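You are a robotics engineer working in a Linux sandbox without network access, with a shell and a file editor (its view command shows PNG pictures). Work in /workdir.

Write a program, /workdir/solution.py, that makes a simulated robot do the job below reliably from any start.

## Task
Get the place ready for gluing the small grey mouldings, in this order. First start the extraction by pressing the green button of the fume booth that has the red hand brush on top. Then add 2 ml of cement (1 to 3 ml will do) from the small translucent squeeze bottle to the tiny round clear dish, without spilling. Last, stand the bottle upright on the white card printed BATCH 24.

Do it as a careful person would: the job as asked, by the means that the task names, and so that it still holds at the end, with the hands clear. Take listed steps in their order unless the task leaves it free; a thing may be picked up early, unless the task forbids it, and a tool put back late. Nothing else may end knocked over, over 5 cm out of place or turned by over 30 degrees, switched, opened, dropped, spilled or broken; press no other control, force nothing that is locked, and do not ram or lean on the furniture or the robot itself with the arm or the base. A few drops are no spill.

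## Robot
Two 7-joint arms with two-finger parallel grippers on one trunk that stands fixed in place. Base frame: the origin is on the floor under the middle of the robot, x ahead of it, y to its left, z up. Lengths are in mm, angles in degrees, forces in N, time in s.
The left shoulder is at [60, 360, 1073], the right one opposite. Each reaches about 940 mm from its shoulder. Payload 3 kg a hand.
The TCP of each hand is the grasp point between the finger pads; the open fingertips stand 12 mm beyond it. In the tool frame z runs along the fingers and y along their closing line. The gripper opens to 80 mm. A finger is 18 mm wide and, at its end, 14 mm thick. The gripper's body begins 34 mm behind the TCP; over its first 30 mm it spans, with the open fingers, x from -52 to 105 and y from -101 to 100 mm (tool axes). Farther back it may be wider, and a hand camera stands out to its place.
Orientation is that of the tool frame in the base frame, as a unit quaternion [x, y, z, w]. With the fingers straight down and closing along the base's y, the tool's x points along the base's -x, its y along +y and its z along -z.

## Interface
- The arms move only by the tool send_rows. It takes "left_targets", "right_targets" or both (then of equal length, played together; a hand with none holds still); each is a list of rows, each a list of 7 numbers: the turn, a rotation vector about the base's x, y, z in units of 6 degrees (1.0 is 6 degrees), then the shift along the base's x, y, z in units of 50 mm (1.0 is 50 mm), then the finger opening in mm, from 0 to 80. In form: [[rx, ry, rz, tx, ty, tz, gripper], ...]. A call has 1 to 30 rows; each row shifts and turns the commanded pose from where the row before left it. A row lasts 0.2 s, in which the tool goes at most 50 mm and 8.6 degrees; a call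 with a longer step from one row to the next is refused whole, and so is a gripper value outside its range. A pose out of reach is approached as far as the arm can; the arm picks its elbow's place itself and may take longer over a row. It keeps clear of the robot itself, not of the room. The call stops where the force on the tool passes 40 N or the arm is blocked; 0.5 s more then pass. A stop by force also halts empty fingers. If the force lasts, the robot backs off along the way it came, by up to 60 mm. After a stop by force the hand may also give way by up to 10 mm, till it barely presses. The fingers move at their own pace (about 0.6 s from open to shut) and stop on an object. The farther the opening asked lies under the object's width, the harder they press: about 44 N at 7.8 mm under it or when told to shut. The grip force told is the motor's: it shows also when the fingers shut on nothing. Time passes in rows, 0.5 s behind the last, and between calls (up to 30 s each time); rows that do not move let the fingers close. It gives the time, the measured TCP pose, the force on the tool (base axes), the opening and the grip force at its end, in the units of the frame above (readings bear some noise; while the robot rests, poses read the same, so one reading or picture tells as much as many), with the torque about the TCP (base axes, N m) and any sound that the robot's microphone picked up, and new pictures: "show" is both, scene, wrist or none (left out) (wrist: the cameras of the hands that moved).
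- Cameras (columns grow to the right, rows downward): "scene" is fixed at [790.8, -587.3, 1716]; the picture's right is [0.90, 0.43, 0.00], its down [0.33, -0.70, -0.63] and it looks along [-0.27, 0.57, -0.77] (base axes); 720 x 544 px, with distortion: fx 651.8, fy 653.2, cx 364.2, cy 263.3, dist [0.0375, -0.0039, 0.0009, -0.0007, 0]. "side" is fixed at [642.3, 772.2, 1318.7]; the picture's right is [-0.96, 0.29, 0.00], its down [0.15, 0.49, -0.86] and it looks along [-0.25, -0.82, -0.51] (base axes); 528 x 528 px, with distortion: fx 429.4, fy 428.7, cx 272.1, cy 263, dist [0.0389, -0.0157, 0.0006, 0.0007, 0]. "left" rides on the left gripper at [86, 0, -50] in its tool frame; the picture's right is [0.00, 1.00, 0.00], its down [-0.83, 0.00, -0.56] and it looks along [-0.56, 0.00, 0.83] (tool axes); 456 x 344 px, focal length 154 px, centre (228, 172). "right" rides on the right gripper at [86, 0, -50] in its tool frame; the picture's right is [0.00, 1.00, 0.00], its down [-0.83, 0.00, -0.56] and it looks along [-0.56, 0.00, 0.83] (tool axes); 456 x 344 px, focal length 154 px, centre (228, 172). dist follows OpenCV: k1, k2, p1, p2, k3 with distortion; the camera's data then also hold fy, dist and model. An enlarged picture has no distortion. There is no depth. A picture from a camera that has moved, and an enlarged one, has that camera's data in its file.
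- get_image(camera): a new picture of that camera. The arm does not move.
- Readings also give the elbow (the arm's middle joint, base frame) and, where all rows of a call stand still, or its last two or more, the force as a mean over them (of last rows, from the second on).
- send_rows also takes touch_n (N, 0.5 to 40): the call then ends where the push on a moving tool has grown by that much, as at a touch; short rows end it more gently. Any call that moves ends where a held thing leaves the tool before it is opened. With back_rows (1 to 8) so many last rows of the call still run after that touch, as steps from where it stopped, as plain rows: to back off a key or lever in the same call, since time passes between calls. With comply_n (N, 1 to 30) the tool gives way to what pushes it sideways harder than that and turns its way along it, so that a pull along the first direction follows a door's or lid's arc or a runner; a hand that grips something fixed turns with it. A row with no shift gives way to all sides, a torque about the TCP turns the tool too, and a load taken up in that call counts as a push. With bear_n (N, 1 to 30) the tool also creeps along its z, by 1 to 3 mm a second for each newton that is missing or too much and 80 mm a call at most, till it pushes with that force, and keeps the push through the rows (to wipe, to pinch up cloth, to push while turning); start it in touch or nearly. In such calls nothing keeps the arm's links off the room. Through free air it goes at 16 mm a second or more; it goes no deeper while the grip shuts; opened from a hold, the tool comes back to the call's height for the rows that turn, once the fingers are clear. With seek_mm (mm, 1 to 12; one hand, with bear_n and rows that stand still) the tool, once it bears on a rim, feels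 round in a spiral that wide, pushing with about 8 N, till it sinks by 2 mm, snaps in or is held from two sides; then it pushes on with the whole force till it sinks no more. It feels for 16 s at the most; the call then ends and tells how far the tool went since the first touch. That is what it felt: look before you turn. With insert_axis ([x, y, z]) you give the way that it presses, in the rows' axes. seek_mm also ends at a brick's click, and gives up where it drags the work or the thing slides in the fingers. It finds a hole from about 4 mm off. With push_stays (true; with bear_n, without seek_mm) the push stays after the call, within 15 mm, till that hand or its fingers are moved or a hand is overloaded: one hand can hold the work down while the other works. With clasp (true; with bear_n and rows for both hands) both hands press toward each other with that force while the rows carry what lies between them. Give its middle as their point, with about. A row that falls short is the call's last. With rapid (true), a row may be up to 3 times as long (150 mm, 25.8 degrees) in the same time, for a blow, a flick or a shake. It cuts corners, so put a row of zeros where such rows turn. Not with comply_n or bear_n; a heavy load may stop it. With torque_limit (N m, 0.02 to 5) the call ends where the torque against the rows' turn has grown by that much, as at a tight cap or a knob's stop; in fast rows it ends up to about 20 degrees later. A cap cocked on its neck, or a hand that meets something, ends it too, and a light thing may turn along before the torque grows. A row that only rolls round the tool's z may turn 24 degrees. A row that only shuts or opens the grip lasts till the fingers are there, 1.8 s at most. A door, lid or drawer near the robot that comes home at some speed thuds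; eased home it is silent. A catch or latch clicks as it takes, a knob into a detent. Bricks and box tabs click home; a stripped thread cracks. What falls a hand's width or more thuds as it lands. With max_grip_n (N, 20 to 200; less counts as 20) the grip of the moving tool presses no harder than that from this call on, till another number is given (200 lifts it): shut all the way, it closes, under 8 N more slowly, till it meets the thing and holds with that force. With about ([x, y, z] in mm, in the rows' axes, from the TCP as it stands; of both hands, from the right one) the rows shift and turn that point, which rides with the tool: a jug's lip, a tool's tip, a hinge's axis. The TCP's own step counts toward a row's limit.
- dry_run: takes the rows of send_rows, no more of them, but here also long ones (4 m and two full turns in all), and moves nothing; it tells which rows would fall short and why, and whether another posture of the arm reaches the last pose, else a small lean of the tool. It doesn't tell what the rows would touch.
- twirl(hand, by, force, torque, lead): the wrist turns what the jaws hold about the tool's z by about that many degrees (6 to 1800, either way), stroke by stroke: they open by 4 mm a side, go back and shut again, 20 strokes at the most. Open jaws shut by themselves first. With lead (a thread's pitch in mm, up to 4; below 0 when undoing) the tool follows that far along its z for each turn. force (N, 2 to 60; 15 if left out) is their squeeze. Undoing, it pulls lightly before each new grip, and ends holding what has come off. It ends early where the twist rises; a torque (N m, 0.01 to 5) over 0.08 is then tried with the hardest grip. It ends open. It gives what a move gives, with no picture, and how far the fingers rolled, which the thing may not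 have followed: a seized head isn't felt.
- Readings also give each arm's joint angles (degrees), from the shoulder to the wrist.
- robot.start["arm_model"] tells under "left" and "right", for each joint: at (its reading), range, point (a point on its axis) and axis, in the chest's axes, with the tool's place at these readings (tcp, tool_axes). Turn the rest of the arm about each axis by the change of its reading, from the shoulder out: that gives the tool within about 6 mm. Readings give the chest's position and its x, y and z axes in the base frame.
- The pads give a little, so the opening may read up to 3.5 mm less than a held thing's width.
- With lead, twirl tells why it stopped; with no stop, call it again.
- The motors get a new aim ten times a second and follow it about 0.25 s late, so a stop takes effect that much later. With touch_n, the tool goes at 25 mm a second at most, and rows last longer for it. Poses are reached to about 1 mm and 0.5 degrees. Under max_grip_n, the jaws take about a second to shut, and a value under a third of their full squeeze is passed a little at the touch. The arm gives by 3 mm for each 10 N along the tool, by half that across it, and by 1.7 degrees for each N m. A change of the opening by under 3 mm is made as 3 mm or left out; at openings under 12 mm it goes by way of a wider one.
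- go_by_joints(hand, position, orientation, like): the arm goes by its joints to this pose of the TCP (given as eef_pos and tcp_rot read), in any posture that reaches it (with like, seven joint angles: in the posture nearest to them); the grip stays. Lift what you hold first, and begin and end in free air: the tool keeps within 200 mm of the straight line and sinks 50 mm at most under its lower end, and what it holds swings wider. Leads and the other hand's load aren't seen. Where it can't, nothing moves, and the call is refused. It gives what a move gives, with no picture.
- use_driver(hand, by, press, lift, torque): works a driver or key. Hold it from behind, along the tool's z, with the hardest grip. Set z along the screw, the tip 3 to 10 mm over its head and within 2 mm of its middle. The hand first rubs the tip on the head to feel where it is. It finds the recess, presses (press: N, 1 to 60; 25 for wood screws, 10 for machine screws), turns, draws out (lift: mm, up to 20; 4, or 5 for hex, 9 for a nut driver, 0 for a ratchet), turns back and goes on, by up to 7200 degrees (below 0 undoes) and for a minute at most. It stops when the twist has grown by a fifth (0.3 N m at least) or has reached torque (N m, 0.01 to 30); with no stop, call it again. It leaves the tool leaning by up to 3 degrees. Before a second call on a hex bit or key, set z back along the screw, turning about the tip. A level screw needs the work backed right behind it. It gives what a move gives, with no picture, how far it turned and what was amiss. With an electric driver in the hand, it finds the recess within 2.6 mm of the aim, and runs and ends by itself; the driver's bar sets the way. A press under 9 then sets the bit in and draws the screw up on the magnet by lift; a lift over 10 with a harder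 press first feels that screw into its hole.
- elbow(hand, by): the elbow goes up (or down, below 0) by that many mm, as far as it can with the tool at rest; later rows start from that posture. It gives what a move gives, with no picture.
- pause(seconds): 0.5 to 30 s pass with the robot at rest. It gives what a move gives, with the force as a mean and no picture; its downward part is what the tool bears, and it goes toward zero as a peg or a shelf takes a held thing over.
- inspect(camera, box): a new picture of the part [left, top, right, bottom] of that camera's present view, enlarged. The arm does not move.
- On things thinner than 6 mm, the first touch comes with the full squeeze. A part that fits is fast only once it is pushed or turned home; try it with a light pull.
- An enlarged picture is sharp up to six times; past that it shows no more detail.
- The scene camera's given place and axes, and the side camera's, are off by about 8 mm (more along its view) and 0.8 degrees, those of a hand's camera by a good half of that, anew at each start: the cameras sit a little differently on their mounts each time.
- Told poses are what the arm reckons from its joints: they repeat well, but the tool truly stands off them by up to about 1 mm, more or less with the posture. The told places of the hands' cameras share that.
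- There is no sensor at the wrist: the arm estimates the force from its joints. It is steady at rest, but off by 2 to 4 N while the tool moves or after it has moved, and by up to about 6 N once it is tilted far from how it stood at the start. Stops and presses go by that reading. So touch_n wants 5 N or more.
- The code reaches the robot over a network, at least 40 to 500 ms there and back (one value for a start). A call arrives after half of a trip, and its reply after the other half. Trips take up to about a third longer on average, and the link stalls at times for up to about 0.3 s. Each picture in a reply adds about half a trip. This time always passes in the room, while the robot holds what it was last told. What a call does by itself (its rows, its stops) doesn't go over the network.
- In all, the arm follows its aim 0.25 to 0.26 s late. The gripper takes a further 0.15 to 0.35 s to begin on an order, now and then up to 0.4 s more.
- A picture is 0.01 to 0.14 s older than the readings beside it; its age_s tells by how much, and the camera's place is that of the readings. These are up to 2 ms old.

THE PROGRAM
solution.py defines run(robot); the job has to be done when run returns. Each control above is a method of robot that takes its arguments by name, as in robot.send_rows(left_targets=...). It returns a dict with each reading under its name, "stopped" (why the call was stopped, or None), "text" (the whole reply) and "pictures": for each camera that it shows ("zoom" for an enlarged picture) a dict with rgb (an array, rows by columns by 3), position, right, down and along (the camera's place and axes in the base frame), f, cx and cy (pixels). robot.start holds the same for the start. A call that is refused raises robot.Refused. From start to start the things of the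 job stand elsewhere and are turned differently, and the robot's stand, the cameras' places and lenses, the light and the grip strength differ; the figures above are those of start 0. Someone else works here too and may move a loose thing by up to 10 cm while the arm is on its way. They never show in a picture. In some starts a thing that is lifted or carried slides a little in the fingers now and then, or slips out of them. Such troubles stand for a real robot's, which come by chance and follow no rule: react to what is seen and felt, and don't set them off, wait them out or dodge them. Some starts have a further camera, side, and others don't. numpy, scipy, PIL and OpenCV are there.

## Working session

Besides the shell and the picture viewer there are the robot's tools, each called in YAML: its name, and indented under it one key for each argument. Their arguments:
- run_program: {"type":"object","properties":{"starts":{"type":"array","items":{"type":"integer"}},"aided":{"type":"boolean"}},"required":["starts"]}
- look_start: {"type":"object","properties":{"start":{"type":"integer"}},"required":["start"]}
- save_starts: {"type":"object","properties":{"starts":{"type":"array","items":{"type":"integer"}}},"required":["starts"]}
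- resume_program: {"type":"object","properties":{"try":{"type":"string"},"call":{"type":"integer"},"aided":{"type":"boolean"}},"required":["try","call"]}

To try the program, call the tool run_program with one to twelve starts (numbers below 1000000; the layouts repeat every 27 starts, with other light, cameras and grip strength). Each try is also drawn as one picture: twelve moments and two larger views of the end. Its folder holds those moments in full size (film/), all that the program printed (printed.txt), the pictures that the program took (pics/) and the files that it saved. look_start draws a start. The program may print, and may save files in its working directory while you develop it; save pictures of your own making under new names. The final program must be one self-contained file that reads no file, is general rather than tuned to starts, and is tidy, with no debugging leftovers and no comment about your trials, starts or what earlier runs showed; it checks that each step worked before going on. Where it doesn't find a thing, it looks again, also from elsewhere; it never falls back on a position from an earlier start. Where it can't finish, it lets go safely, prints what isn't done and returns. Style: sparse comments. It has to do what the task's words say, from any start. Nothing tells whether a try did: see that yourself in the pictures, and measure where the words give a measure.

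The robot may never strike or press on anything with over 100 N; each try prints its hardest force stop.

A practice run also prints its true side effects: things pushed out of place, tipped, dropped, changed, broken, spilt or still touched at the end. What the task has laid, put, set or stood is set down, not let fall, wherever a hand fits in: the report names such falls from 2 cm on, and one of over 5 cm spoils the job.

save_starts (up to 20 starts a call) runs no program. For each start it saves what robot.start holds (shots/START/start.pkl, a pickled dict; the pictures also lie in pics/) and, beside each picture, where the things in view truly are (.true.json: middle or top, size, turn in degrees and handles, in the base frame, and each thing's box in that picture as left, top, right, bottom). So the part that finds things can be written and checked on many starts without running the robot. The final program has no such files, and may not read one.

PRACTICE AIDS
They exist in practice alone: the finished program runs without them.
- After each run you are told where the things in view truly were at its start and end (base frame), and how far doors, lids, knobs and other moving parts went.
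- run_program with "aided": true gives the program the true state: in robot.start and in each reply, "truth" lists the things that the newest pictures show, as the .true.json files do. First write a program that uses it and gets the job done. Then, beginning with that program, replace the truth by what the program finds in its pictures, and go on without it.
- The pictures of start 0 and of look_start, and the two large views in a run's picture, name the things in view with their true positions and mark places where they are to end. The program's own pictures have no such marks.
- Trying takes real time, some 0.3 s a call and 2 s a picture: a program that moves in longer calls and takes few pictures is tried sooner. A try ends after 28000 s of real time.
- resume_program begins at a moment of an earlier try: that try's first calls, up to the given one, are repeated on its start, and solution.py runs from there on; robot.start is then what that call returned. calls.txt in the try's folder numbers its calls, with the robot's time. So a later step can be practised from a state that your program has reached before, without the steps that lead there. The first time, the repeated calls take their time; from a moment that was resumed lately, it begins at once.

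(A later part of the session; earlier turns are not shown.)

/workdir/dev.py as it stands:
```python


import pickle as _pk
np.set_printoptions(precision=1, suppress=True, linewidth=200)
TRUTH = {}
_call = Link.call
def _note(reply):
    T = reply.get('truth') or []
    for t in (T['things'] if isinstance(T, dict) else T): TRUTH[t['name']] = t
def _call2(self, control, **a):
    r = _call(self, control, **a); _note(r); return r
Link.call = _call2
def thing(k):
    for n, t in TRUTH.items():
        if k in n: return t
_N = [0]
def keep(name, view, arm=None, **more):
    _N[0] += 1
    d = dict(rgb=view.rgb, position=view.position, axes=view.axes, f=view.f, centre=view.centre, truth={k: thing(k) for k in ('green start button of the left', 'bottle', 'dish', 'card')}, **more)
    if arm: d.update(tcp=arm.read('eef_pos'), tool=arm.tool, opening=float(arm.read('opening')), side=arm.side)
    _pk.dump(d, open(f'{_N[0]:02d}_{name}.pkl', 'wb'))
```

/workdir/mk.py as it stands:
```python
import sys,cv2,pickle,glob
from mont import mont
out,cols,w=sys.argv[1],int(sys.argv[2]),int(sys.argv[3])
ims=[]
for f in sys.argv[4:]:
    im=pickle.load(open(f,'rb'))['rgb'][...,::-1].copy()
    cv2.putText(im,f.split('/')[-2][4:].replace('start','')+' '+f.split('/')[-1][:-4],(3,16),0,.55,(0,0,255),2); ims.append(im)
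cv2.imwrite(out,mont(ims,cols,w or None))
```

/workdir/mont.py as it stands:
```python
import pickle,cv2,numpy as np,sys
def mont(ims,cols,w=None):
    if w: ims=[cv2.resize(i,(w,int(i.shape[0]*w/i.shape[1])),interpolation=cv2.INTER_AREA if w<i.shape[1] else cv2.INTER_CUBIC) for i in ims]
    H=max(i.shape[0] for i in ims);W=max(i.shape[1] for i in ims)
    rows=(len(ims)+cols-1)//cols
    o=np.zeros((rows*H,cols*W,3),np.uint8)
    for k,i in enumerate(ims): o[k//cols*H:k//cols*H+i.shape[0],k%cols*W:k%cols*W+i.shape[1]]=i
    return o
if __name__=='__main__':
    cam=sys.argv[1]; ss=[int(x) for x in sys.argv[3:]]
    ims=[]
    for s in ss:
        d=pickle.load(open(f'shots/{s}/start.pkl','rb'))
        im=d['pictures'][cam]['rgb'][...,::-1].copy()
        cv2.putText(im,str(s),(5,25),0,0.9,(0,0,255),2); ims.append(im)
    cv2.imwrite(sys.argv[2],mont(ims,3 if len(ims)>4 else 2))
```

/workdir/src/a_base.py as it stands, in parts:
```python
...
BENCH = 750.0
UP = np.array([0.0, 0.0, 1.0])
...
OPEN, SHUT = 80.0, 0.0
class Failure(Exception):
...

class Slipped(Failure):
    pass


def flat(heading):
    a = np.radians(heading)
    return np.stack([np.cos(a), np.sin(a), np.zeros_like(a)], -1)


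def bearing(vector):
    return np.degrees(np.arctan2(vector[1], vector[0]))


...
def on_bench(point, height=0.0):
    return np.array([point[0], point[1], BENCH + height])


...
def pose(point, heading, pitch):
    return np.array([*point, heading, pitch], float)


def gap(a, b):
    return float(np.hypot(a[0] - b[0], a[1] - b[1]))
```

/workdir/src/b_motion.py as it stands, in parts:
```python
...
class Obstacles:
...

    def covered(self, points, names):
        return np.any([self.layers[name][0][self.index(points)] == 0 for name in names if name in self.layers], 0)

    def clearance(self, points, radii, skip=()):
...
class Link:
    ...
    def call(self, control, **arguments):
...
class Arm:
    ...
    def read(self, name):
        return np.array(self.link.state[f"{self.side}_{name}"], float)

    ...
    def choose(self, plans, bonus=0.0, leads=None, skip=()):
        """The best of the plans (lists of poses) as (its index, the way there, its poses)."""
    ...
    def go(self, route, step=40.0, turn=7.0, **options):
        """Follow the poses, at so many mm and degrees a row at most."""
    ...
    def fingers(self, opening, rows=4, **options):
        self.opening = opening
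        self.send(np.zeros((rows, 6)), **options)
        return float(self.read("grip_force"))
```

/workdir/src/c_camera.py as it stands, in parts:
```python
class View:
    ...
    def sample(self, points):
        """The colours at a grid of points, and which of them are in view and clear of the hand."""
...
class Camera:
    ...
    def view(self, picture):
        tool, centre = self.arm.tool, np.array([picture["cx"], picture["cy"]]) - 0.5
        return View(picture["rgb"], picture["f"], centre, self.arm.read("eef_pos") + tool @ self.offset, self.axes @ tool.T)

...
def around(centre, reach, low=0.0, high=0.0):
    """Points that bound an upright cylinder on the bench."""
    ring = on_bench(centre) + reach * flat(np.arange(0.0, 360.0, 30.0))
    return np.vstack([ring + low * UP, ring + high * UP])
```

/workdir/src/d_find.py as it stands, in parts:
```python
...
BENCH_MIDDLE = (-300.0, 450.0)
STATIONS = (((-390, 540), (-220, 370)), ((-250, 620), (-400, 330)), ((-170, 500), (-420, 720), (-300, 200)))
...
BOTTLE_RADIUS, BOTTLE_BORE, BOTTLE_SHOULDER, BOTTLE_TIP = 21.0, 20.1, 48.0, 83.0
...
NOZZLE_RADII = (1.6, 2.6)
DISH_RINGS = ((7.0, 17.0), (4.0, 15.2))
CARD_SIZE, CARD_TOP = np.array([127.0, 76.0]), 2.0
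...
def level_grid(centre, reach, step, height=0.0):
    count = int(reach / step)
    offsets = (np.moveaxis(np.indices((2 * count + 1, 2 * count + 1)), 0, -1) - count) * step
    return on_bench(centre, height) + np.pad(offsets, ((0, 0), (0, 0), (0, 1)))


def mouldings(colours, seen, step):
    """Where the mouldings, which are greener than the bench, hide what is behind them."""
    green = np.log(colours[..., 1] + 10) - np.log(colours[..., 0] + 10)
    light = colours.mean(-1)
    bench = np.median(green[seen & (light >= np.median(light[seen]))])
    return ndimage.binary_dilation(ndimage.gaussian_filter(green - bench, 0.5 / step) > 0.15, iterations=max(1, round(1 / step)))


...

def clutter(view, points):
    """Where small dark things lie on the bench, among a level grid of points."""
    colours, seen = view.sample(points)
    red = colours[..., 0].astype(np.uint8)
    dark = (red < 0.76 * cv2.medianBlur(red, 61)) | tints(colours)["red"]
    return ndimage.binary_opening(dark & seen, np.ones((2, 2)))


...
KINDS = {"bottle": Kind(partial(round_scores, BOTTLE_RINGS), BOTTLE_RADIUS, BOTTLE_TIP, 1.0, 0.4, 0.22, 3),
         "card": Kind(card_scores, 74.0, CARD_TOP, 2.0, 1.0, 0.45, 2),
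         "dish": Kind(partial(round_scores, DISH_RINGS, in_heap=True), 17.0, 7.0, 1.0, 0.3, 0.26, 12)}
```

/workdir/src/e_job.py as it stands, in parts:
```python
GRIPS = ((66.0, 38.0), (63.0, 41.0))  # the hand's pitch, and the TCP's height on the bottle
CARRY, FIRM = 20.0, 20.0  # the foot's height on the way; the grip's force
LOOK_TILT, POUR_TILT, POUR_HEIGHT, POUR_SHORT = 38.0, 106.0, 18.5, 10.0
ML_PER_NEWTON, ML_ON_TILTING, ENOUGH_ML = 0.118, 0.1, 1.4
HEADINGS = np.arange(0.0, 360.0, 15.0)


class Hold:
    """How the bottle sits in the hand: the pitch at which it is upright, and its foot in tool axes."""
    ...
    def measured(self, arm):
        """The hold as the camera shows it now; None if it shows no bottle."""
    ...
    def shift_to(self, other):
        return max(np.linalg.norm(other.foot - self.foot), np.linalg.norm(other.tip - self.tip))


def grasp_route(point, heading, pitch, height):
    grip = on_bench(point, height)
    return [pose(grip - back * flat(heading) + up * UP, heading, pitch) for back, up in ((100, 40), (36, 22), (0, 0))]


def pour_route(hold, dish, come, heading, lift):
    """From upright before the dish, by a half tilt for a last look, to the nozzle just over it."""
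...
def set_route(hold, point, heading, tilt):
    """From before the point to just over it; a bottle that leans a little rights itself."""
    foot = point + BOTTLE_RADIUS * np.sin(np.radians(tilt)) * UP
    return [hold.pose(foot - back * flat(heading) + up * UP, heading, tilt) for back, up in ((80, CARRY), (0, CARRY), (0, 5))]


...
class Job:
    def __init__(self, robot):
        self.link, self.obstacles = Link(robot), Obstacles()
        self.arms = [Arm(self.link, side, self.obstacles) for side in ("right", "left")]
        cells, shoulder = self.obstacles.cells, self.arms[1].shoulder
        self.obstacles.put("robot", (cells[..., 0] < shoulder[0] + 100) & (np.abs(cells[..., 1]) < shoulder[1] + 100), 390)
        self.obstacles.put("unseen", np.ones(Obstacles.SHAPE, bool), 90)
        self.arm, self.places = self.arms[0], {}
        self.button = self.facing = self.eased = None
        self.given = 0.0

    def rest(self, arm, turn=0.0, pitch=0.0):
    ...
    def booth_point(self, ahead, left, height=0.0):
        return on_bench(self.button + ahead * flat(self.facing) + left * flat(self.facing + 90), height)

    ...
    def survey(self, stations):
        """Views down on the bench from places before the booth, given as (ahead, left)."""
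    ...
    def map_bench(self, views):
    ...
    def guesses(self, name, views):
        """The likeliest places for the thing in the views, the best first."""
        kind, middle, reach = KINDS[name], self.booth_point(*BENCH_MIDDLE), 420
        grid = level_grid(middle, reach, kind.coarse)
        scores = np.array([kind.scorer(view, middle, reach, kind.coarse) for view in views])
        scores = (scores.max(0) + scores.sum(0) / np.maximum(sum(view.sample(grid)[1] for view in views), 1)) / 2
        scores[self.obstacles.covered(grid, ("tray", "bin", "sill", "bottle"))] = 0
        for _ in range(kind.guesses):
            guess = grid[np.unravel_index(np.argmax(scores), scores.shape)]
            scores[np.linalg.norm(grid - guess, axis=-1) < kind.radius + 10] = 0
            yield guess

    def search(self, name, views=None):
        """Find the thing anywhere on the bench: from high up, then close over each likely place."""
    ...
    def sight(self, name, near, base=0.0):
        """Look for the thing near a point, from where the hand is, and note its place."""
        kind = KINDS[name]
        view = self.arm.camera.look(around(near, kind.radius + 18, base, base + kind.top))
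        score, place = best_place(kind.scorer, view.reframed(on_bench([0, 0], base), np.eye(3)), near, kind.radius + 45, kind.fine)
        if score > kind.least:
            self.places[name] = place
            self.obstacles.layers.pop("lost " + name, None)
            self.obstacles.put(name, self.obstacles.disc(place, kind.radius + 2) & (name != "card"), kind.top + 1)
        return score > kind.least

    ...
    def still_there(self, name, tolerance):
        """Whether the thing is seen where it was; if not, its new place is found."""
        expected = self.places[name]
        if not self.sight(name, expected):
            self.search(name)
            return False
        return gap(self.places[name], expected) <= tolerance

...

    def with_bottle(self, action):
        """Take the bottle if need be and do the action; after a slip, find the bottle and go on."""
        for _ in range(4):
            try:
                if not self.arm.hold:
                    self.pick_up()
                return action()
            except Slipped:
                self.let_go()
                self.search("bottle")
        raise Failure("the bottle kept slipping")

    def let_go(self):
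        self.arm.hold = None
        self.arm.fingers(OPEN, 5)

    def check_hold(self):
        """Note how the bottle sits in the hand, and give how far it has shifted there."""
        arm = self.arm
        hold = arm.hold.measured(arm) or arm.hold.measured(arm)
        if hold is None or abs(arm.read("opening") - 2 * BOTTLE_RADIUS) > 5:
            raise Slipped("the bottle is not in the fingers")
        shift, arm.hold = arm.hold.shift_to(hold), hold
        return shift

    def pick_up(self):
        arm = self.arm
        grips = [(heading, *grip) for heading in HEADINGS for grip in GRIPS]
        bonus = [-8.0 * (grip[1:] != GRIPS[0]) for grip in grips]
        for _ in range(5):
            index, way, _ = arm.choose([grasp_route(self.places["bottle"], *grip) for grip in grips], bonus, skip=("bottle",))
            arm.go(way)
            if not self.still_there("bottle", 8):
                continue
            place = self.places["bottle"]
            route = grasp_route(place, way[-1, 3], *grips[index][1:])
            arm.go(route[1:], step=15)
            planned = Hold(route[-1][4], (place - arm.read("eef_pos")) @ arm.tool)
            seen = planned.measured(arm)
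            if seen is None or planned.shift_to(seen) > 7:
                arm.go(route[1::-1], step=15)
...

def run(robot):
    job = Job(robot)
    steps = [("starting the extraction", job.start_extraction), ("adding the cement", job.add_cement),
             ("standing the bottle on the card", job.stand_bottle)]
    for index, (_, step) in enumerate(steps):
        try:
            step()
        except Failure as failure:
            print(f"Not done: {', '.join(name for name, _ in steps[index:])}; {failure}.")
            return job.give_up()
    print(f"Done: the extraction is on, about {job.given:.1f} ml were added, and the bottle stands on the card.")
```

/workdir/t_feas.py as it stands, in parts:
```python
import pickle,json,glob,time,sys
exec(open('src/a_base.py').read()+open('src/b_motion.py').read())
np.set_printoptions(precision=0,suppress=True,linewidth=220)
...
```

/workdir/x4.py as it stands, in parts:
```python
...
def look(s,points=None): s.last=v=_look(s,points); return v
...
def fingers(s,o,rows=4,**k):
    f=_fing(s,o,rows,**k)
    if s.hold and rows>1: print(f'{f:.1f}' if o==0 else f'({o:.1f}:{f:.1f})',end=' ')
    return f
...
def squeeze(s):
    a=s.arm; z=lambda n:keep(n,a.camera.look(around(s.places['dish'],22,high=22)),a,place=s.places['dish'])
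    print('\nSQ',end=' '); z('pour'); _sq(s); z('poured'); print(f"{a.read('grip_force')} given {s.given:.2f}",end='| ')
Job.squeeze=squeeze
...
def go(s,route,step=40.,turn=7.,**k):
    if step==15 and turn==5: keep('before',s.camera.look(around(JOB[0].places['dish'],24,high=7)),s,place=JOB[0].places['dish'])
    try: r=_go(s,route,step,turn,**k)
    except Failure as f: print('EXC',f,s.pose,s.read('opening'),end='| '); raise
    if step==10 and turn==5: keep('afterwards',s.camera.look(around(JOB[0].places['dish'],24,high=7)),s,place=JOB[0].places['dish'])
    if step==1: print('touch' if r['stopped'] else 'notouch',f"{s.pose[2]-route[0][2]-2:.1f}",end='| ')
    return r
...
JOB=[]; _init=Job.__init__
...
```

```bash
cd /workdir && python - <<'E'
p='src/a_base.py'; s=open(p).read()
s=s.replace('''class Slipped(Failure):
    pass
''','''class Slipped(Failure):
    pass


class Slid(Failure):
    pass
''')
open(p,'w').write(s)

p='src/b_motion.py'; s=open(p).read()
s=s.replace('''    def covered(self, points, names):
        return np.any([self.layers[name][0][self.index(points)] == 0 for name in names if name in self.layers], 0)
''','''    def distance(self, points, names):
        return np.min([self.layers[name][0][self.index(points)] for name in names if name in self.layers], 0)
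''')
open(p,'w').write(s)

p='src/d_find.py'; s=open(p).read()
s=s.replace('''def clutter(view, points):''','''def crowded(view, dish):
    """Whether mouldings lie in the dish or on its rim."""
    grid = level_grid(dish, 30, 0.5, 5.0)
    hidden = mouldings(*view.sample(grid), 0.5)
    return hidden[np.linalg.norm((grid - dish)[..., :2], axis=-1) < DISH_RADIUS + 1].mean() > 0.05


def cement_level(view, dish):
    """The height of the cement's dark edge on the dish's far wall; None if it isn't clear."""
    heights = np.arange(2.0, 10.0, 0.1)
    wall = dish + DISH_BORE * flat(bearing(dish - view.position) + np.arange(-60, 60, 1.5))
    red = np.log(view.sample(wall + heights[:, None, None] * UP)[0][..., 0] + 10)
    steps = np.median(ndimage.gaussian_filter(red, (5, 2), (1, 0)), 1)
    return heights[np.argmax(steps)] if steps.max() > 0.01 else None


def clutter(view, points):''')
s=s.replace('''DISH_RINGS = ((7.0, 17.0), (4.0, 15.2))''','''DISH_RADIUS, DISH_BORE, DISH_TOP = 17.0, 15.2, 7.0
DISH_RINGS = ((DISH_TOP, DISH_RADIUS), (4.0, DISH_BORE))''')
s=s.replace('in_heap=True), 17.0, 7.0,','in_heap=True), DISH_RADIUS, DISH_TOP,')
open(p,'w').write(s)

p='src/e_job.py'; s=open(p).read()
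s=s.replace('''ML_PER_NEWTON, ML_ON_TILTING, ENOUGH_ML = 0.118, 0.1, 1.4
''','''ML_PER_NEWTON, ML_ON_TILTING = 0.118, 0.1
DOSE, CROWDED_DOSE = 1.9, 1.35  # mouldings in the dish leave less room
''')
s=s.replace('''def grasp_route(''','''class Pump:
    """Each easing of the grip lets air into the bottle, and each squeeze drives cement out by its force."""
    HIGHEST_EASED, LEAST_RISE = 14.5, 4.5  # the gripper does not answer to smaller steps

    def __init__(self, arm):
        self.arm, self.stiffness = arm, 5.5
        self.width, self.firm = float(arm.read("opening")), float(arm.read("grip_force"))

    def share(self, ml):
        """The force's rise in each of the gentlest equal strokes that give so much."""
        least, total = max(self.firm - self.HIGHEST_EASED, self.LEAST_RISE), ml / ML_PER_NEWTON
        return max(least, total / max(1, int(total / least + 0.25)))

    def stroke(self, rise):
        """Ease the grip by about so many N and shut it again; give the force's true rise."""
        depth = (self.firm - rise) / self.stiffness
        eased = self.arm.fingers(self.width - depth, 5)
        firm = self.arm.fingers(SHUT, 8)
        if abs(self.arm.read("opening") - self.width) > 5:
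            raise Slid("the bottle moved in the fingers")
        if firm - eased < 2:
            self.stiffness *= 1.25
            return 0.0
        self.stiffness, self.firm = max(eased, 4.0) / depth, firm
        return firm - eased

    def gauge(self, ml):
        """Try strokes while the bottle stands, till they have the strength wanted."""
        for _ in range(5):
            if abs(self.stroke(self.share(ml)) - self.share(ml)) < 1:
                return


def grasp_route(''')
s=s.replace('''        self.button = self.facing = self.eased = None
        self.given = 0.0
''','''        self.button = self.facing = self.pump = self.taken = None
        self.given, self.dose = 0.0, DOSE
''')
s=s.replace('''scores[self.obstacles.covered(grid, ("tray", "bin", "sill", "bottle"))] = 0''','''scores[self.obstacles.distance(grid, ("tray", "bin", "sill", "bottle")) == 0] = 0''')
s=s.replace('''            self.places[name] = place
''','''            self.places[name] = place
            if name == "dish" and crowded(view, place):
                self.dose = CROWDED_DOSE
''')
a=s.index('    def with_bottle(')
s=s[:a]+'''    def with_bottle(self, action):
        """Take the bottle if need be and do the action; after a slide or a slip, take it anew and go on."""
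        for _ in range(6):
            try:
                try:
                    if not self.arm.hold:
                        self.pick_up()
                    return action()
                except Slid:
                    self.stand_aside()
            except Slipped:
                self.let_go()
                self.search("bottle")
        raise Failure("the bottle kept slipping")

    def let_go(self):
        self.arm.hold = None
        self.arm.fingers(OPEN, 5)

    def check_hold(self, limit=7.0):
        """Note how the bottle sits in the hand, and give how far it has shifted since the last look."""
        arm = self.arm
        hold = arm.hold.measured(arm) or arm.hold.measured(arm)
        if hold is None:
            raise Slid("the bottle is not seen in the fingers")
        shift, arm.hold = arm.hold.shift_to(hold), hold
        if self.taken.shift_to(hold) > limit or abs(arm.read("opening") - self.pump.width) > 2:
            raise Slid("the bottle moved in the fingers")
        return shift

    def pick_up(self):
        arm = self.arm
        grips = [(heading, *grip) for heading in HEADINGS for grip in GRIPS]
        bonus = [-8.0 * (grip[1:] != GRIPS[0]) for grip in grips]
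        for _ in range(5):
            index, way, _ = arm.choose([grasp_route(self.places["bottle"], *grip) for grip in grips], bonus, skip=("bottle",))
            arm.go(way)
            if not self.still_there("bottle", 8):
                continue
            place = self.places["bottle"]
            route = grasp_route(place, way[-1, 3], *grips[index][1:])
            arm.go(route[1:], step=15)
            planned = Hold(route[-1][4], (place - arm.read("eef_pos")) @ arm.tool)
            seen = planned.measured(arm)
            if seen is None or planned.shift_to(seen) > 7:
                arm.go(route[1::-1], step=15)
                continue
            arm.hold = self.taken = seen
            self.obstacles.layers.pop("bottle")
            arm.fingers(SHUT, 8, max_grip_n=FIRM)
            self.pump = Pump(arm)
            if self.wanting():
                self.pump.gauge(self.wanting() - ML_ON_TILTING)
            arm.go([arm.pose + [0, 0, CARRY, 0, 0]], step=10)
            return self.check_hold()
        raise Failure("the bottle could not be picked up")

    def stand_aside(self):
        """Stand the bottle on the nearest bare spot on the way back to where it was taken."""
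        arm = self.arm
        if arm.read("opening") < 12:
            raise Slipped("the fingers are empty")
        foot, home = on_bench(arm.read("eef_pos") + arm.tool @ arm.hold.foot), self.places["bottle"]
        if gap(foot, home) < 12 and abs(arm.pose[4] - arm.hold.pitch) < 15:
            return self.lower(foot, arm.pose[3], arm.hold.pitch - arm.pose[4])
        spots = np.linspace(foot, home, 8)
        bare = self.obstacles.distance(spots, ("clutter", "dish", "tray", "bin", "sill")) > BOTTLE_RADIUS + 10
        spot = next((spot for spot in spots[bare] if gap(spot, self.places["card"]) > 100), home)
        index, way, _ = arm.choose([set_route(arm.hold, spot, *option)[1:] for option in STANCES], STANCE_BONUS, carry_leads, ["clutter"])
        arm.go(way, step=25, turn=6)
        self.lower(spot, way[-1, 3], STANCES[index][1])

    def lower(self, point, heading, tilt):
        """Set the bottle down by touch, draw back, and see where it stands."""
        arm = self.arm
        near = set_route(arm.hold, point, heading, tilt)[-1]
        for force in (7, 12):
            arm.go([near - [0, 0, 7, 0, 0]], step=1.5, touch_n=force)
            if arm.pose[2] < near[2] - 3:
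                break
        self.let_go()
        arm.go([arm.pose + [*(up * UP - back * flat(heading)), 0, 0] for back, up in ((36, 22), (100, 40))], step=15)
        if not self.sight("bottle", point, point[2] - BENCH):
            self.search("bottle")

    # The cement

    def add_cement(self):
        self.arm = min(self.arms, key=lambda a: gap(a.shoulder, self.booth_point(*BENCH_MIDDLE)))
        views = self.survey(STATIONS[0])
        if not views:
            raise Failure("the bench could not be looked over")
        self.map_bench(views)
        for name in KINDS:
            self.search(name, views)
        self.with_bottle(self.pour)

    def wanting(self):
        """The ml still to add; none once the dose is nearly reached."""
        return self.dose - self.given if self.given < 0.9 * self.dose else 0.0

    def pour(self):
        arm = self.arm
        options = [(heading + swing, heading, lift) for heading in HEADINGS for swing in (0, -35, 35) for lift in (0, 7)]
        bonus = [-abs(come - heading) / 12 - lift for come, heading, lift in options]
        for _ in range(8):
            if not self.wanting():
                break
            try:
                index, way, rest = arm.choose([pour_route(arm.hold, self.places["dish"], *o) for o in options], bonus, carry_leads)
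            except NoWay:
                self.check_hold(limit=2.5)
                raise
            arm.go(way, step=25, turn=6)
            before, earlier = self.look_at_dish(), self.given
            arm.go(rest[:2], step=15, turn=5)
            if not self.still_there("dish", 6) or self.check_hold() > 4:
                continue
            route = pour_route(arm.hold, self.places["dish"], way[-1, 3], rest[-1, 3], options[index][2])
            arm.go(route[2:], step=10, turn=4)
            self.squeeze()
            arm.go(route[-2::-1], step=10, turn=5)
            self.check_level(before, self.look_at_dish(), earlier)
            self.check_hold(limit=7.0 if self.wanting() else 12.0)
        if self.wanting():
            raise Failure(f"only about {self.given:.1f} ml were added")

    def squeeze(self):
        arm = self.arm
        self.given += ML_ON_TILTING
        for _ in range(5):
            hold = arm.hold.measured(arm)
            if not self.wanting() or hold and arm.hold.shift_to(hold) > 6:
                return
            self.given += ML_PER_NEWTON * self.pump.stroke(self.pump.share(self.wanting()))
            self.link.call("pause", seconds=2.5)

    def look_at_dish(self):
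        return self.arm.camera.look(around(self.places["dish"], DISH_RADIUS + 7, high=DISH_TOP))

    def check_level(self, before, after, earlier):
        """Where the dish shows that it has got too little, that counts instead of the strokes."""
        low, high = (cement_level(view, self.places["dish"]) for view in (before, after))
        if self.dose == DOSE and low and high and high < DISH_TOP - 1:
            gain = max(high - low, 0) * np.pi * DISH_BORE ** 2 / 1000
            if gain < 0.6 * (self.given - earlier):
                self.given = earlier + gain

    # The card

    def stand_bottle(self):
        for _ in range(3):
            self.with_bottle(self.set_on_card)
            if gap(self.places["bottle"], self.places["card"]) < 15:
                return self.rest(self.arm)
        raise Failure("the bottle did not stay on the middle of the card")

    def set_on_card(self):
        arm = self.arm
        for _ in range(5):
            plans = [set_route(arm.hold, self.places["card"] + CARD_TOP * UP, *option) for option in STANCES]
            index, way, _ = arm.choose(plans, STANCE_BONUS, carry_leads)
            arm.go(way, step=25, turn=6)
            if self.still_there("card", 8) and self.check_hold(limit=12.0) < 4:
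                stance = self.places["card"] + CARD_TOP * UP, way[-1, 3], STANCES[index][1]
                arm.go(set_route(arm.hold, *stance)[1:], step=15)
                return self.lower(*stance)
        raise Failure("the card did not stay in its place")

    def give_up(self):
        """Stand the bottle down if it is held, let go, and take the hand away."""
        for action in [self.stand_aside] * bool(self.arm.hold) + [self.let_go, partial(self.rest, self.arm)]:
            try:
                action()
            except Failure as failure:
                print(f"While clearing the hand: {failure}.")


'''+s[s.index('def run(robot)'):]
s=s.replace('''HEADINGS = np.arange(0.0, 360.0, 15.0)
''','''HEADINGS = np.arange(0.0, 360.0, 15.0)
STANCES = [(heading, tilt) for heading in HEADINGS for tilt in (0, 5, 10, 20)]
STANCE_BONUS = [-1.5 * tilt for _, tilt in STANCES]
''')
open(p,'w').write(s)

p='x4.py'; s=open(p).read()
s=s.replace('''    if step==15 and turn==5: keep('before',s.camera.look(around(JOB[0].places['dish'],24,high=7)),s,place=JOB[0].places['dish'])
''','').replace('''    if step==10 and turn==5: keep('afterwards',s.camera.look(around(JOB[0].places['dish'],24,high=7)),s,place=JOB[0].places['dish'])
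''','').replace("if step==1:","if step==1.5:")
s=s.replace('''    if s.hold and rows>1: print(f'{f:.1f}' if o==0 else f'({o:.1f}:{f:.1f})',end=' ')''','''    if s.hold: print(f'{f:.1f}' if o==0 else f'({f:.1f})',end=' ')''')
s=s.replace('''print(f"{a.read('grip_force')} given {s.given:.2f}",end='| ')''','''print(f"given {s.given:.2f}/{s.dose}",end='| ')''')
s+='''_cl=Job.check_level
def check_level(s,b,a,e):
    keep('before',b,s.arm,place=s.places['dish']); keep('afterwards',a,s.arm,place=s.places['dish'])
    lo,hi=(cement_level(v,s.places['dish']) for v in (b,a)); print('LV',lo and round(lo,1),hi and round(hi,1),lo and hi and round((hi-lo)*.726,2),end='| '); _cl(s,b,a,e)
Job.check_level=check_level
_sa=Job.stand_aside
def stand_aside(s): print('ASIDE',end='| '); _sa(s)
Job.stand_aside=stand_aside
'''
open(p,'w').write(s)
E
python build.py dev.py x4.py && python -c "import solution"
```

```text
(no output)
```

run_program:
  starts: [77,82,83,85,86,88]
  aided: true

```text
start 77: the program ran to its end; ended at 149 s after 85 calls; force stops 0; side effects: none; picture: runs/023_start77/film.png
truly, at the start (base frame, mm): green start button of the left fume booth middle [894.0, -213.0, 898.0], slid to -0.0 (shut 0.0, open 4.0); squeeze bottle of plastic cement middle [550.0, 242.0, 791.0], turned 56.0 degrees; clear cement dish middle [753.0, 345.0, 753.0], turned 5.0 degrees; batch card middle [492.0, 436.0, 751.0], turned -118.0 degrees; cone peg middle [636.0, 204.0, 752.0], turned 150.0 degrees; cone peg middle [656.0, 220.0, 752.0], turned -70.0 degrees; cone peg middle [644.0, 188.0, 752.0], turned -30.0 degrees; cone peg middle [652.0, 201.0, 752.0], turned 160.0 degrees; cone peg middle [670.0, 222.0, 752.0], turned 10.0 degrees; cone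 peg middle [657.0, 181.0, 752.0], turned 25.0 degrees; cone peg middle [665.0, 195.0, 752.0], turned -10.0 degrees; cone peg middle [659.0, 163.0, 752.0], turned -140.0 degrees; cone peg middle [682.0, 208.0, 752.0], turned -120.0 degrees; cone peg middle [680.0, 192.0, 752.0], turned 110.0 degrees; plain-headed moulding middle [700.0, 277.0, 754.0], turned -65.0 degrees; cone peg middle [732.0, 127.0, 752.0], turned 50.0 degrees
truly, at the end (base frame, mm): green start button of the left fume booth middle [894.0, -213.0, 898.0], slid to -0.0 (shut 0.0, open 4.0); squeeze bottle of plastic cement middle [491.0, 436.0, 794.0], turned -88.0 degrees; clear cement dish middle [753.0, 345.0, 753.0], turned 4.0 degrees; batch card middle [492.0, 436.0, 751.0], turned -119.0 degrees
truly, parts that move: green start button of the left fume booth slides from 0 (shut) to 4 (open) mm: -0 at the start, -0 to 3.4 on the way, -0 at the end; red stop button of the left fume booth slides from 0 (shut) to 4 (open) mm: -0 at the start, -0 to -0 on the way, -0 at the end; fan speed knob of the left fume booth turns from 0 (shut) to 120 (open) degrees: 0 at the start, 0 to 0 on the way, 0 at the end
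survey| 40 b 0.55 e1.0 | 45 c 0.67 e1.8 | 52 d 0.60 e0.8 | 55 b 0.42 e0.7 | h1.8| 17.9 (12.8) 18.4 h14.1 p64 [-46.    0.8  22.4]| ASIDE| touch 1.8| 75 b 0.43 e1.0 d17| 77 b 0.41 e0.4 | h0.8| 18.3 (12.5) 17.9 h0.1| 103 d 0.63 e1.1 | h1.1| 
SQ h0.8| (12.7) 18.8 h0.8| (15.1) 18.7 h1.2| given 1.24/1.35| LV 3.2 6.0 2.03| h1.0| 136 c 0.60 e1.8 | h0.5| touch 0.2| 145 b 0.41 e1.7 | Done: the extraction is on, about 1.2 ml were added, and the bottle stands on the card.

start 82: the program ran to its end; ended at 234 s after 101 calls; force stops 0; side effects: none; picture: runs/023_start82/film.png
truly, at the start (base frame, mm): green start button of the left fume booth middle [844.0, -213.0, 898.0], slid to -0.0 (shut 0.0, open 4.0); squeeze bottle of plastic cement middle [570.0, 122.0, 791.0], turned -160.0 degrees; clear cement dish middle [685.0, 395.0, 753.0], turned 120.0 degrees; batch card middle [362.0, 191.0, 751.0], turned 153.0 degrees; plain-headed moulding middle [650.0, 277.0, 754.0], turned -65.0 degrees; cone peg middle [606.0, 220.0, 752.0], turned -70.0 degrees; cone peg middle [620.0, 221.0, 752.0], turned 10.0 degrees; sheet of paper with paint spots middle [908.0, 405.0, 1060.0], its own corners [[854.0, 456.0, 1060.0], [862.0, 346.0, 1060.0], [962.0, 353.0, 1060.0], [954.0, 463.0, 1060.0]], 100% lying open; cone peg middle [586.0, 204.0, 752.0], turned 150.0 degrees; cone peg middle [602.0, 201.0, 752.0], turned 160.0 degrees; cone peg middle [632.0, 208.0, 752.0], turned -120.0 degrees; cone peg middle [615.0, 195.0, 752.0], turned -10.0 degrees; cone peg middle [630.0, 192.0, 752.0], turned 110.0 degrees; cone peg middle [594.0, 187.0, 752.0], turned -30.0 degrees; cone peg middle [607.0, 181.0, 752.0], turned 25.0 degrees; cone peg middle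 [586.0, 173.0, 752.0], turned 70.0 degrees
truly, at the end (base frame, mm): green start button of the left fume booth middle [844.0, -213.0, 898.0], slid to -0.0 (shut 0.0, open 4.0); squeeze bottle of plastic cement middle [362.0, 190.0, 794.0], turned 77.0 degrees; clear cement dish middle [686.0, 395.0, 753.0], turned 119.0 degrees; batch card middle [362.0, 191.0, 751.0], turned 153.0 degrees
truly, parts that move: green start button of the left fume booth slides from 0 (shut) to 4 (open) mm: -0 at the start, -0 to 3.6 on the way, -0 at the end; red stop button of the left fume booth slides from 0 (shut) to 4 (open) mm: -0 at the start, -0 to -0 on the way, -0 at the end; fan speed knob of the left fume booth turns from 0 (shut) to 120 (open) degrees: 0 at the start, 0 to 0 on the way, 0 at the end
survey| 54 b 0.61 e1.9 | 61 c 0.75 e2.2 | 70 d 0.54 e2.0 | 78 b 0.39 e1.6 | h2.5| 18.7 (18.6) 18.2 (12.0) 18.4 (15.6) 18.5 (12.0) 18.4 (11.6) 18.1 h18.5 p66 [-51.3   0.3  24.5]| ASIDE| notouch 1.0| 121 b 0.43 e0.8 | 124 b 0.42 e0.5 | h4.1 p65 [-35.8  -0.4  19.3]| 18.4 (15.4) 18.2 (11.5) 19.0 (15.2) 18.8 (15.3) 18.9 (11.3) 18.5 h3.2 p66 [-34.9   0.5  16.4]| 175 d 0.35 e1.5 | h0.6| 
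SQ h1.6| (14.9) 19.5 h1.6| (12.1) 18.2 h1.6| given 1.36/1.35| LV None 4.6 None| h1.0| 218 c 0.57 e1.5 | h0.6| touch 0.1| 229 b 0.37 e1.8 | Done: the extraction is on, about 1.4 ml were added, and the bottle stands on the card.

start 83: the program ran to its end; ended at 146 s after 82 calls; force stops 0; side effects: spilled 12 ml or g; something was spilt; picture: runs/023_start83/film.png
truly, at the start (base frame, mm): green start button of the left fume booth middle [844.0, -213.0, 898.0], slid to -0.0 (shut 0.0, open 4.0); squeeze bottle of plastic cement middle [562.0, 254.0, 791.0], turned 67.0 degrees; clear cement dish middle [473.0, 316.0, 753.0], turned -9.0 degrees; batch card middle [364.0, 299.0, 751.0], turned 97.0 degrees; cone peg middle [586.0, 204.0, 752.0], turned 150.0 degrees; cone peg middle [606.0, 220.0, 752.0], turned -70.0 degrees; cone peg middle [602.0, 201.0, 752.0], turned 160.0 degrees; cone peg middle [620.0, 221.0, 752.0], turned 10.0 degrees; cone peg middle [594.0, 187.0, 752.0], turned -30.0 degrees; plain-headed moulding middle [650.0, 277.0, 754.0], turned -65.0 degrees; cone peg middle [586.0, 173.0, 752.0], turned 70.0 degrees; small moulding middle [661.0, 351.0, 752.0], turned -90.0 degrees; cone peg middle [615.0, 195.0, 752.0], turned -10.0 degrees; cone peg middle [632.0, 208.0, 752.0], turned -120.0 degrees; cone peg middle [607.0, 181.0, 752.0], turned 25.0 degrees; small moulding middle [674.0, 333.0, 752.0], turned -40.0 degrees
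truly, at the end (base frame, mm): green start button of the left fume booth middle [844.0, -213.0, 898.0], slid to -0.0 (shut 0.0, open 4.0); squeeze bottle of plastic cement middle [365.0, 299.0, 794.0], turned -107.0 degrees; clear cement dish middle [473.0, 316.0, 753.0], turned -9.0 degrees; batch card middle [364.0, 299.0, 751.0], turned 97.0 degrees
truly, parts that move: green start button of the left fume booth slides from 0 (shut) to 4 (open) mm: -0 at the start, -0 to 4 on the way, -0 at the end; red stop button of the left fume booth slides from 0 (shut) to 4 (open) mm: -0 at the start, -0 to -0 on the way, -0 at the end; fan speed knob of the left fume booth turns from 0 (shut) to 120 (open) degrees: 0 at the start, 0 to 0 on the way, 0 at the end
survey| 40 b 0.35 e0.5 | 44 c 0.75 e0.5 | 50 d 0.59 e0.0 | 55 b 0.30 e0.7 | h0.7| 18.8 (18.4) 19.0 (15.7) 18.7 (12.4) 19.0 (15.7) 19.3 (12.3) 18.2 h0.2| 95 d 0.56 e0.3 | h0.7| 
SQ h NO| (12.1) 18.6 h1.0| (15.5) 19.0 h0.7| (11.7) 18.7 h1.0| given 2.11/1.9| LV 5.6 None None| h1.7| 134 c 0.60 e0.8 | h0.6| touch -0.1| 142 b 0.34 e0.3 | Done: the extraction is on, about 2.1 ml were added, and the bottle stands on the card.

start 85: the program ran to its end; ended at 147 s after 83 calls; force stops 0; side effects: none; picture: runs/023_start85/film.png
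truly, at the start (base frame, mm): green start button of the left fume booth middle [844.0, -163.0, 898.0], slid to -0.0 (shut 0.0, open 4.0); squeeze bottle of plastic cement middle [523.0, 483.0, 791.0], turned 66.0 degrees; clear cement dish middle [522.0, 130.0, 753.0], turned 31.0 degrees; batch card middle [468.0, 240.0, 751.0], turned -62.0 degrees; cone peg middle [586.0, 254.0, 752.0], turned 150.0 degrees; cone peg middle [606.0, 270.0, 752.0], turned -70.0 degrees; cone peg middle [602.0, 251.0, 752.0], turned 160.0 degrees; cone peg middle [594.0, 237.0, 752.0], turned -30.0 degrees; cone peg middle [586.0, 223.0, 752.0], turned 70.0 degrees; cone peg middle [620.0, 271.0, 752.0], turned 10.0 degrees; cone peg middle [615.0, 245.0, 752.0], turned -10.0 degrees; cone peg middle [607.0, 231.0, 752.0], turned 25.0 degrees; cone peg middle [632.0, 258.0, 752.0], turned -120.0 degrees; plain-headed moulding middle [650.0, 327.0, 754.0], turned -65.0 degrees; cone peg middle [609.0, 213.0, 752.0], turned -140.0 degrees; cone peg middle [630.0, 242.0, 752.0], turned 110.0 degrees
truly, at the end (base frame, mm): green start button of the left fume booth middle [844.0, -163.0, 898.0], slid to -0.0 (shut 0.0, open 4.0); squeeze bottle of plastic cement middle [468.0, 240.0, 794.0], turned -160.0 degrees; clear cement dish middle [522.0, 130.0, 753.0], turned 31.0 degrees; batch card middle [468.0, 240.0, 751.0], turned -62.0 degrees
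truly, parts that move: green start button of the left fume booth slides from 0 (shut) to 4 (open) mm: -0 at the start, -0 to 3.7 on the way, -0 at the end; red stop button of the left fume booth slides from 0 (shut) to 4 (open) mm: -0 at the start, -0 to -0 on the way, -0 at the end; fan speed knob of the left fume booth turns from 0 (shut) to 120 (open) degrees: 0 at the start, 0 to 0 on the way, 0 at the end
survey| 41 b 0.37 e1.0 | 47 c 0.70 e0.2 | 53 d 0.76 e0.8 | 58 b 0.33 e0.8 | h0.9| 15.6 (5.5) 16.1 (13.9) 16.1 (11.1) 15.7 h1.5| 89 d 0.71 e0.1 | h0.6| 
SQ h0.7| (8.7) 15.4 h1.1| (10.8) 16.2 h1.0| (13.9) 15.7 h0.7| (11.4) 15.1 h1.0| given 1.96/1.9| LV 4.6 None None| h0.1| 135 c 0.55 e0.7 | h0.8| touch -0.1| 144 b 0.34 e0.5 | Done: the extraction is on, about 2.0 ml were added, and the bottle stands on the card.

start 86: the program ran to its end; ended at 136 s after 75 calls; force stops 0; side effects: none; picture: runs/023_start86/film.png
truly, at the start (base frame, mm): green start button of the left fume booth middle [844.0, -213.0, 898.0], slid to -0.0 (shut 0.0, open 4.0); squeeze bottle of plastic cement middle [568.0, 270.0, 791.0], turned -58.0 degrees; clear cement dish middle [638.0, 97.0, 753.0], turned -171.0 degrees; batch card middle [450.0, 183.0, 751.0], turned 156.0 degrees; cone peg middle [586.0, 204.0, 752.0], turned 150.0 degrees; cone peg middle [606.0, 220.0, 752.0], turned -70.0 degrees; cone peg middle [594.0, 187.0, 752.0], turned -30.0 degrees; cone peg middle [602.0, 201.0, 752.0], turned 160.0 degrees; cone peg middle [586.0, 173.0, 752.0], turned 70.0 degrees; cone peg middle [620.0, 221.0, 752.0], turned 10.0 degrees; cone peg middle [615.0, 195.0, 752.0], turned -10.0 degrees; cone peg middle [607.0, 181.0, 752.0], turned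 25.0 degrees; cone peg middle [609.0, 163.0, 752.0], turned -140.0 degrees; cone peg middle [632.0, 208.0, 752.0], turned -120.0 degrees; cone peg middle [630.0, 192.0, 752.0], turned 110.0 degrees; plain-headed moulding middle [650.0, 277.0, 754.0], turned -65.0 degrees
truly, at the end (base frame, mm): green start button of the left fume booth middle [844.0, -213.0, 898.0], slid to -0.0 (shut 0.0, open 4.0); squeeze bottle of plastic cement middle [449.0, 184.0, 794.0], turned -18.0 degrees; clear cement dish middle [638.0, 97.0, 753.0], turned -171.0 degrees; batch card middle [450.0, 183.0, 751.0], turned 156.0 degrees
truly, parts that move: green start button of the left fume booth slides from 0 (shut) to 4 (open) mm: -0 at the start, -0 to 3.5 on the way, -0 at the end; red stop button of the left fume booth slides from 0 (shut) to 4 (open) mm: -0 at the start, -0 to -0 on the way, -0 at the end; fan speed knob of the left fume booth turns from 0 (shut) to 120 (open) degrees: 0 at the start, 0 to 0 on the way, 0 at the end
survey| 43 b 0.33 e1.0 | 47 c 0.71 e0.7 | 53 d 0.70 e0.8 | 60 b 0.36 e1.3 | h0.7| 19.0 (12.1) 17.0 h1.0| 81 d 0.72 e1.4 | h0.2| 
SQ h0.1| (11.7) 17.6 h0.0| (14.7) 17.8 h0.0| (11.9) 16.9 h0.0| given 1.75/1.9| LV 4.3 6.8 1.82| h1.9| 122 c 0.59 e1.4 | h1.3| notouch -0.1| 132 b 0.32 e0.6 | Done: the extraction is on, about 1.8 ml were added, and the bottle stands on the card.

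start 88: the program ran to its end; ended at 153 s after 83 calls; force stops 0; side effects: none; picture: runs/023_start88/film.png
truly, at the start (base frame, mm): green start button of the left fume booth middle [411.0, -783.0, 898.0], slid to -0.0 (shut 0.0, open 4.0); squeeze bottle of plastic cement middle [536.0, -177.0, 791.0], turned -142.0 degrees; clear cement dish middle [388.0, -242.0, 753.0], turned 122.0 degrees; batch card middle [482.0, 11.0, 751.0], turned 17.0 degrees; red stop button of the left fume booth middle [407.0, -787.0, 985.0], slid to -0.0 (shut 0.0, open 4.0); black-headed moulding middle [393.0, -516.0, 754.0], turned -175.0 degrees; black-headed moulding middle [394.0, -495.0, 754.0], turned 125.0 degrees; black-headed moulding middle [390.0, -478.0, 754.0], turned 65.0 degrees; black-headed moulding middle [389.0, -537.0, 754.0], turned 35.0 degrees; black-headed moulding middle [385.0, -462.0, 754.0], turned 155.0 degrees; black-headed moulding middle [410.0, -548.0, 754.0], turned -125.0 degrees; black-headed moulding middle [405.0, -451.0, 754.0], turned 105.0 degrees; black-headed moulding middle [425.0, -548.0, 754.0], turned -105.0 degrees; black-headed moulding middle [425.0, -449.0, 754.0], turned 65.0 degrees; black-headed moulding middle [441.0, -557.0, 754.0], turned -15.0 degrees; black-headed moulding middle [445.0, -455.0, 754.0], turned 15.0 degrees
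truly, at the end (base frame, mm): green start button of the left fume booth middle [411.0, -783.0, 898.0], slid to -0.0 (shut 0.0, open 4.0); squeeze bottle of plastic cement middle [481.0, 13.0, 794.0], turned 37.0 degrees; clear cement dish middle [388.0, -242.0, 753.0], turned 122.0 degrees; batch card middle [482.0, 11.0, 751.0], turned 17.0 degrees; red stop button of the left fume booth middle [407.0, -787.0, 985.0], slid to -0.0 (shut 0.0, open 4.0)
truly, parts that move: green start button of the left fume booth slides from 0 (shut) to 4 (open) mm: -0 at the start, -0 to 4 on the way, -0 at the end; red stop button of the left fume booth slides from 0 (shut) to 4 (open) mm: -0 at the start, -0 to -0 on the way, -0 at the end; fan speed knob of the left fume booth turns from 0 (shut) to 120 (open) degrees: 0 at the start, 0 to 0 on the way, 0 at the end
CAL NO| survey| 49 b 0.58 e0.4 | 53 c 0.78 e0.8 | 60 d 0.75 e0.0 | 68 b 0.41 e0.2 | h0.8| 18.3 (9.7) 18.9 (12.3) 19.2 (15.1) 19.6 h0.8| 97 d 0.76 e0.6 | h0.5| 
SQ h0.5| (14.8) 19.0 h0.7| (12.3) 19.3 h0.5| (14.8) 19.0 h0.5| given 1.92/1.9| LV 4.1 7.7 2.61| h0.5| 139 c 0.66 e1.1 | h0.6| touch 1.1| 148 b 0.37 e1.3 | Done: the extraction is on, about 1.9 ml were added, and the bottle stands on the card.
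```

```bash
cd /workdir && ls runs/023_start83 | tr '\n' ' '; python mk.py view/a.png 4 456 $(ls runs/023_start83/*.pkl | sed -n 9,21p)
```

```text
01_survey.pkl 02_survey.pkl 03_bottle.pkl 04_card.pkl 05_dish.pkl 06_bottle.pkl 07_hold.pkl 08_hold.pkl 09_dish.pkl 10_hold.pkl 11_pour.pkl 12_hold.pkl 13_hold.pkl 14_hold.pkl 15_hold.pkl 16_poured.pkl 17_before.pkl 18_afterwards.pkl 19_hold.pkl 20_card.pkl 21_hold.pkl 22_bottle.pkl calls.txt film film.png pics printed.txt solution.py 
```

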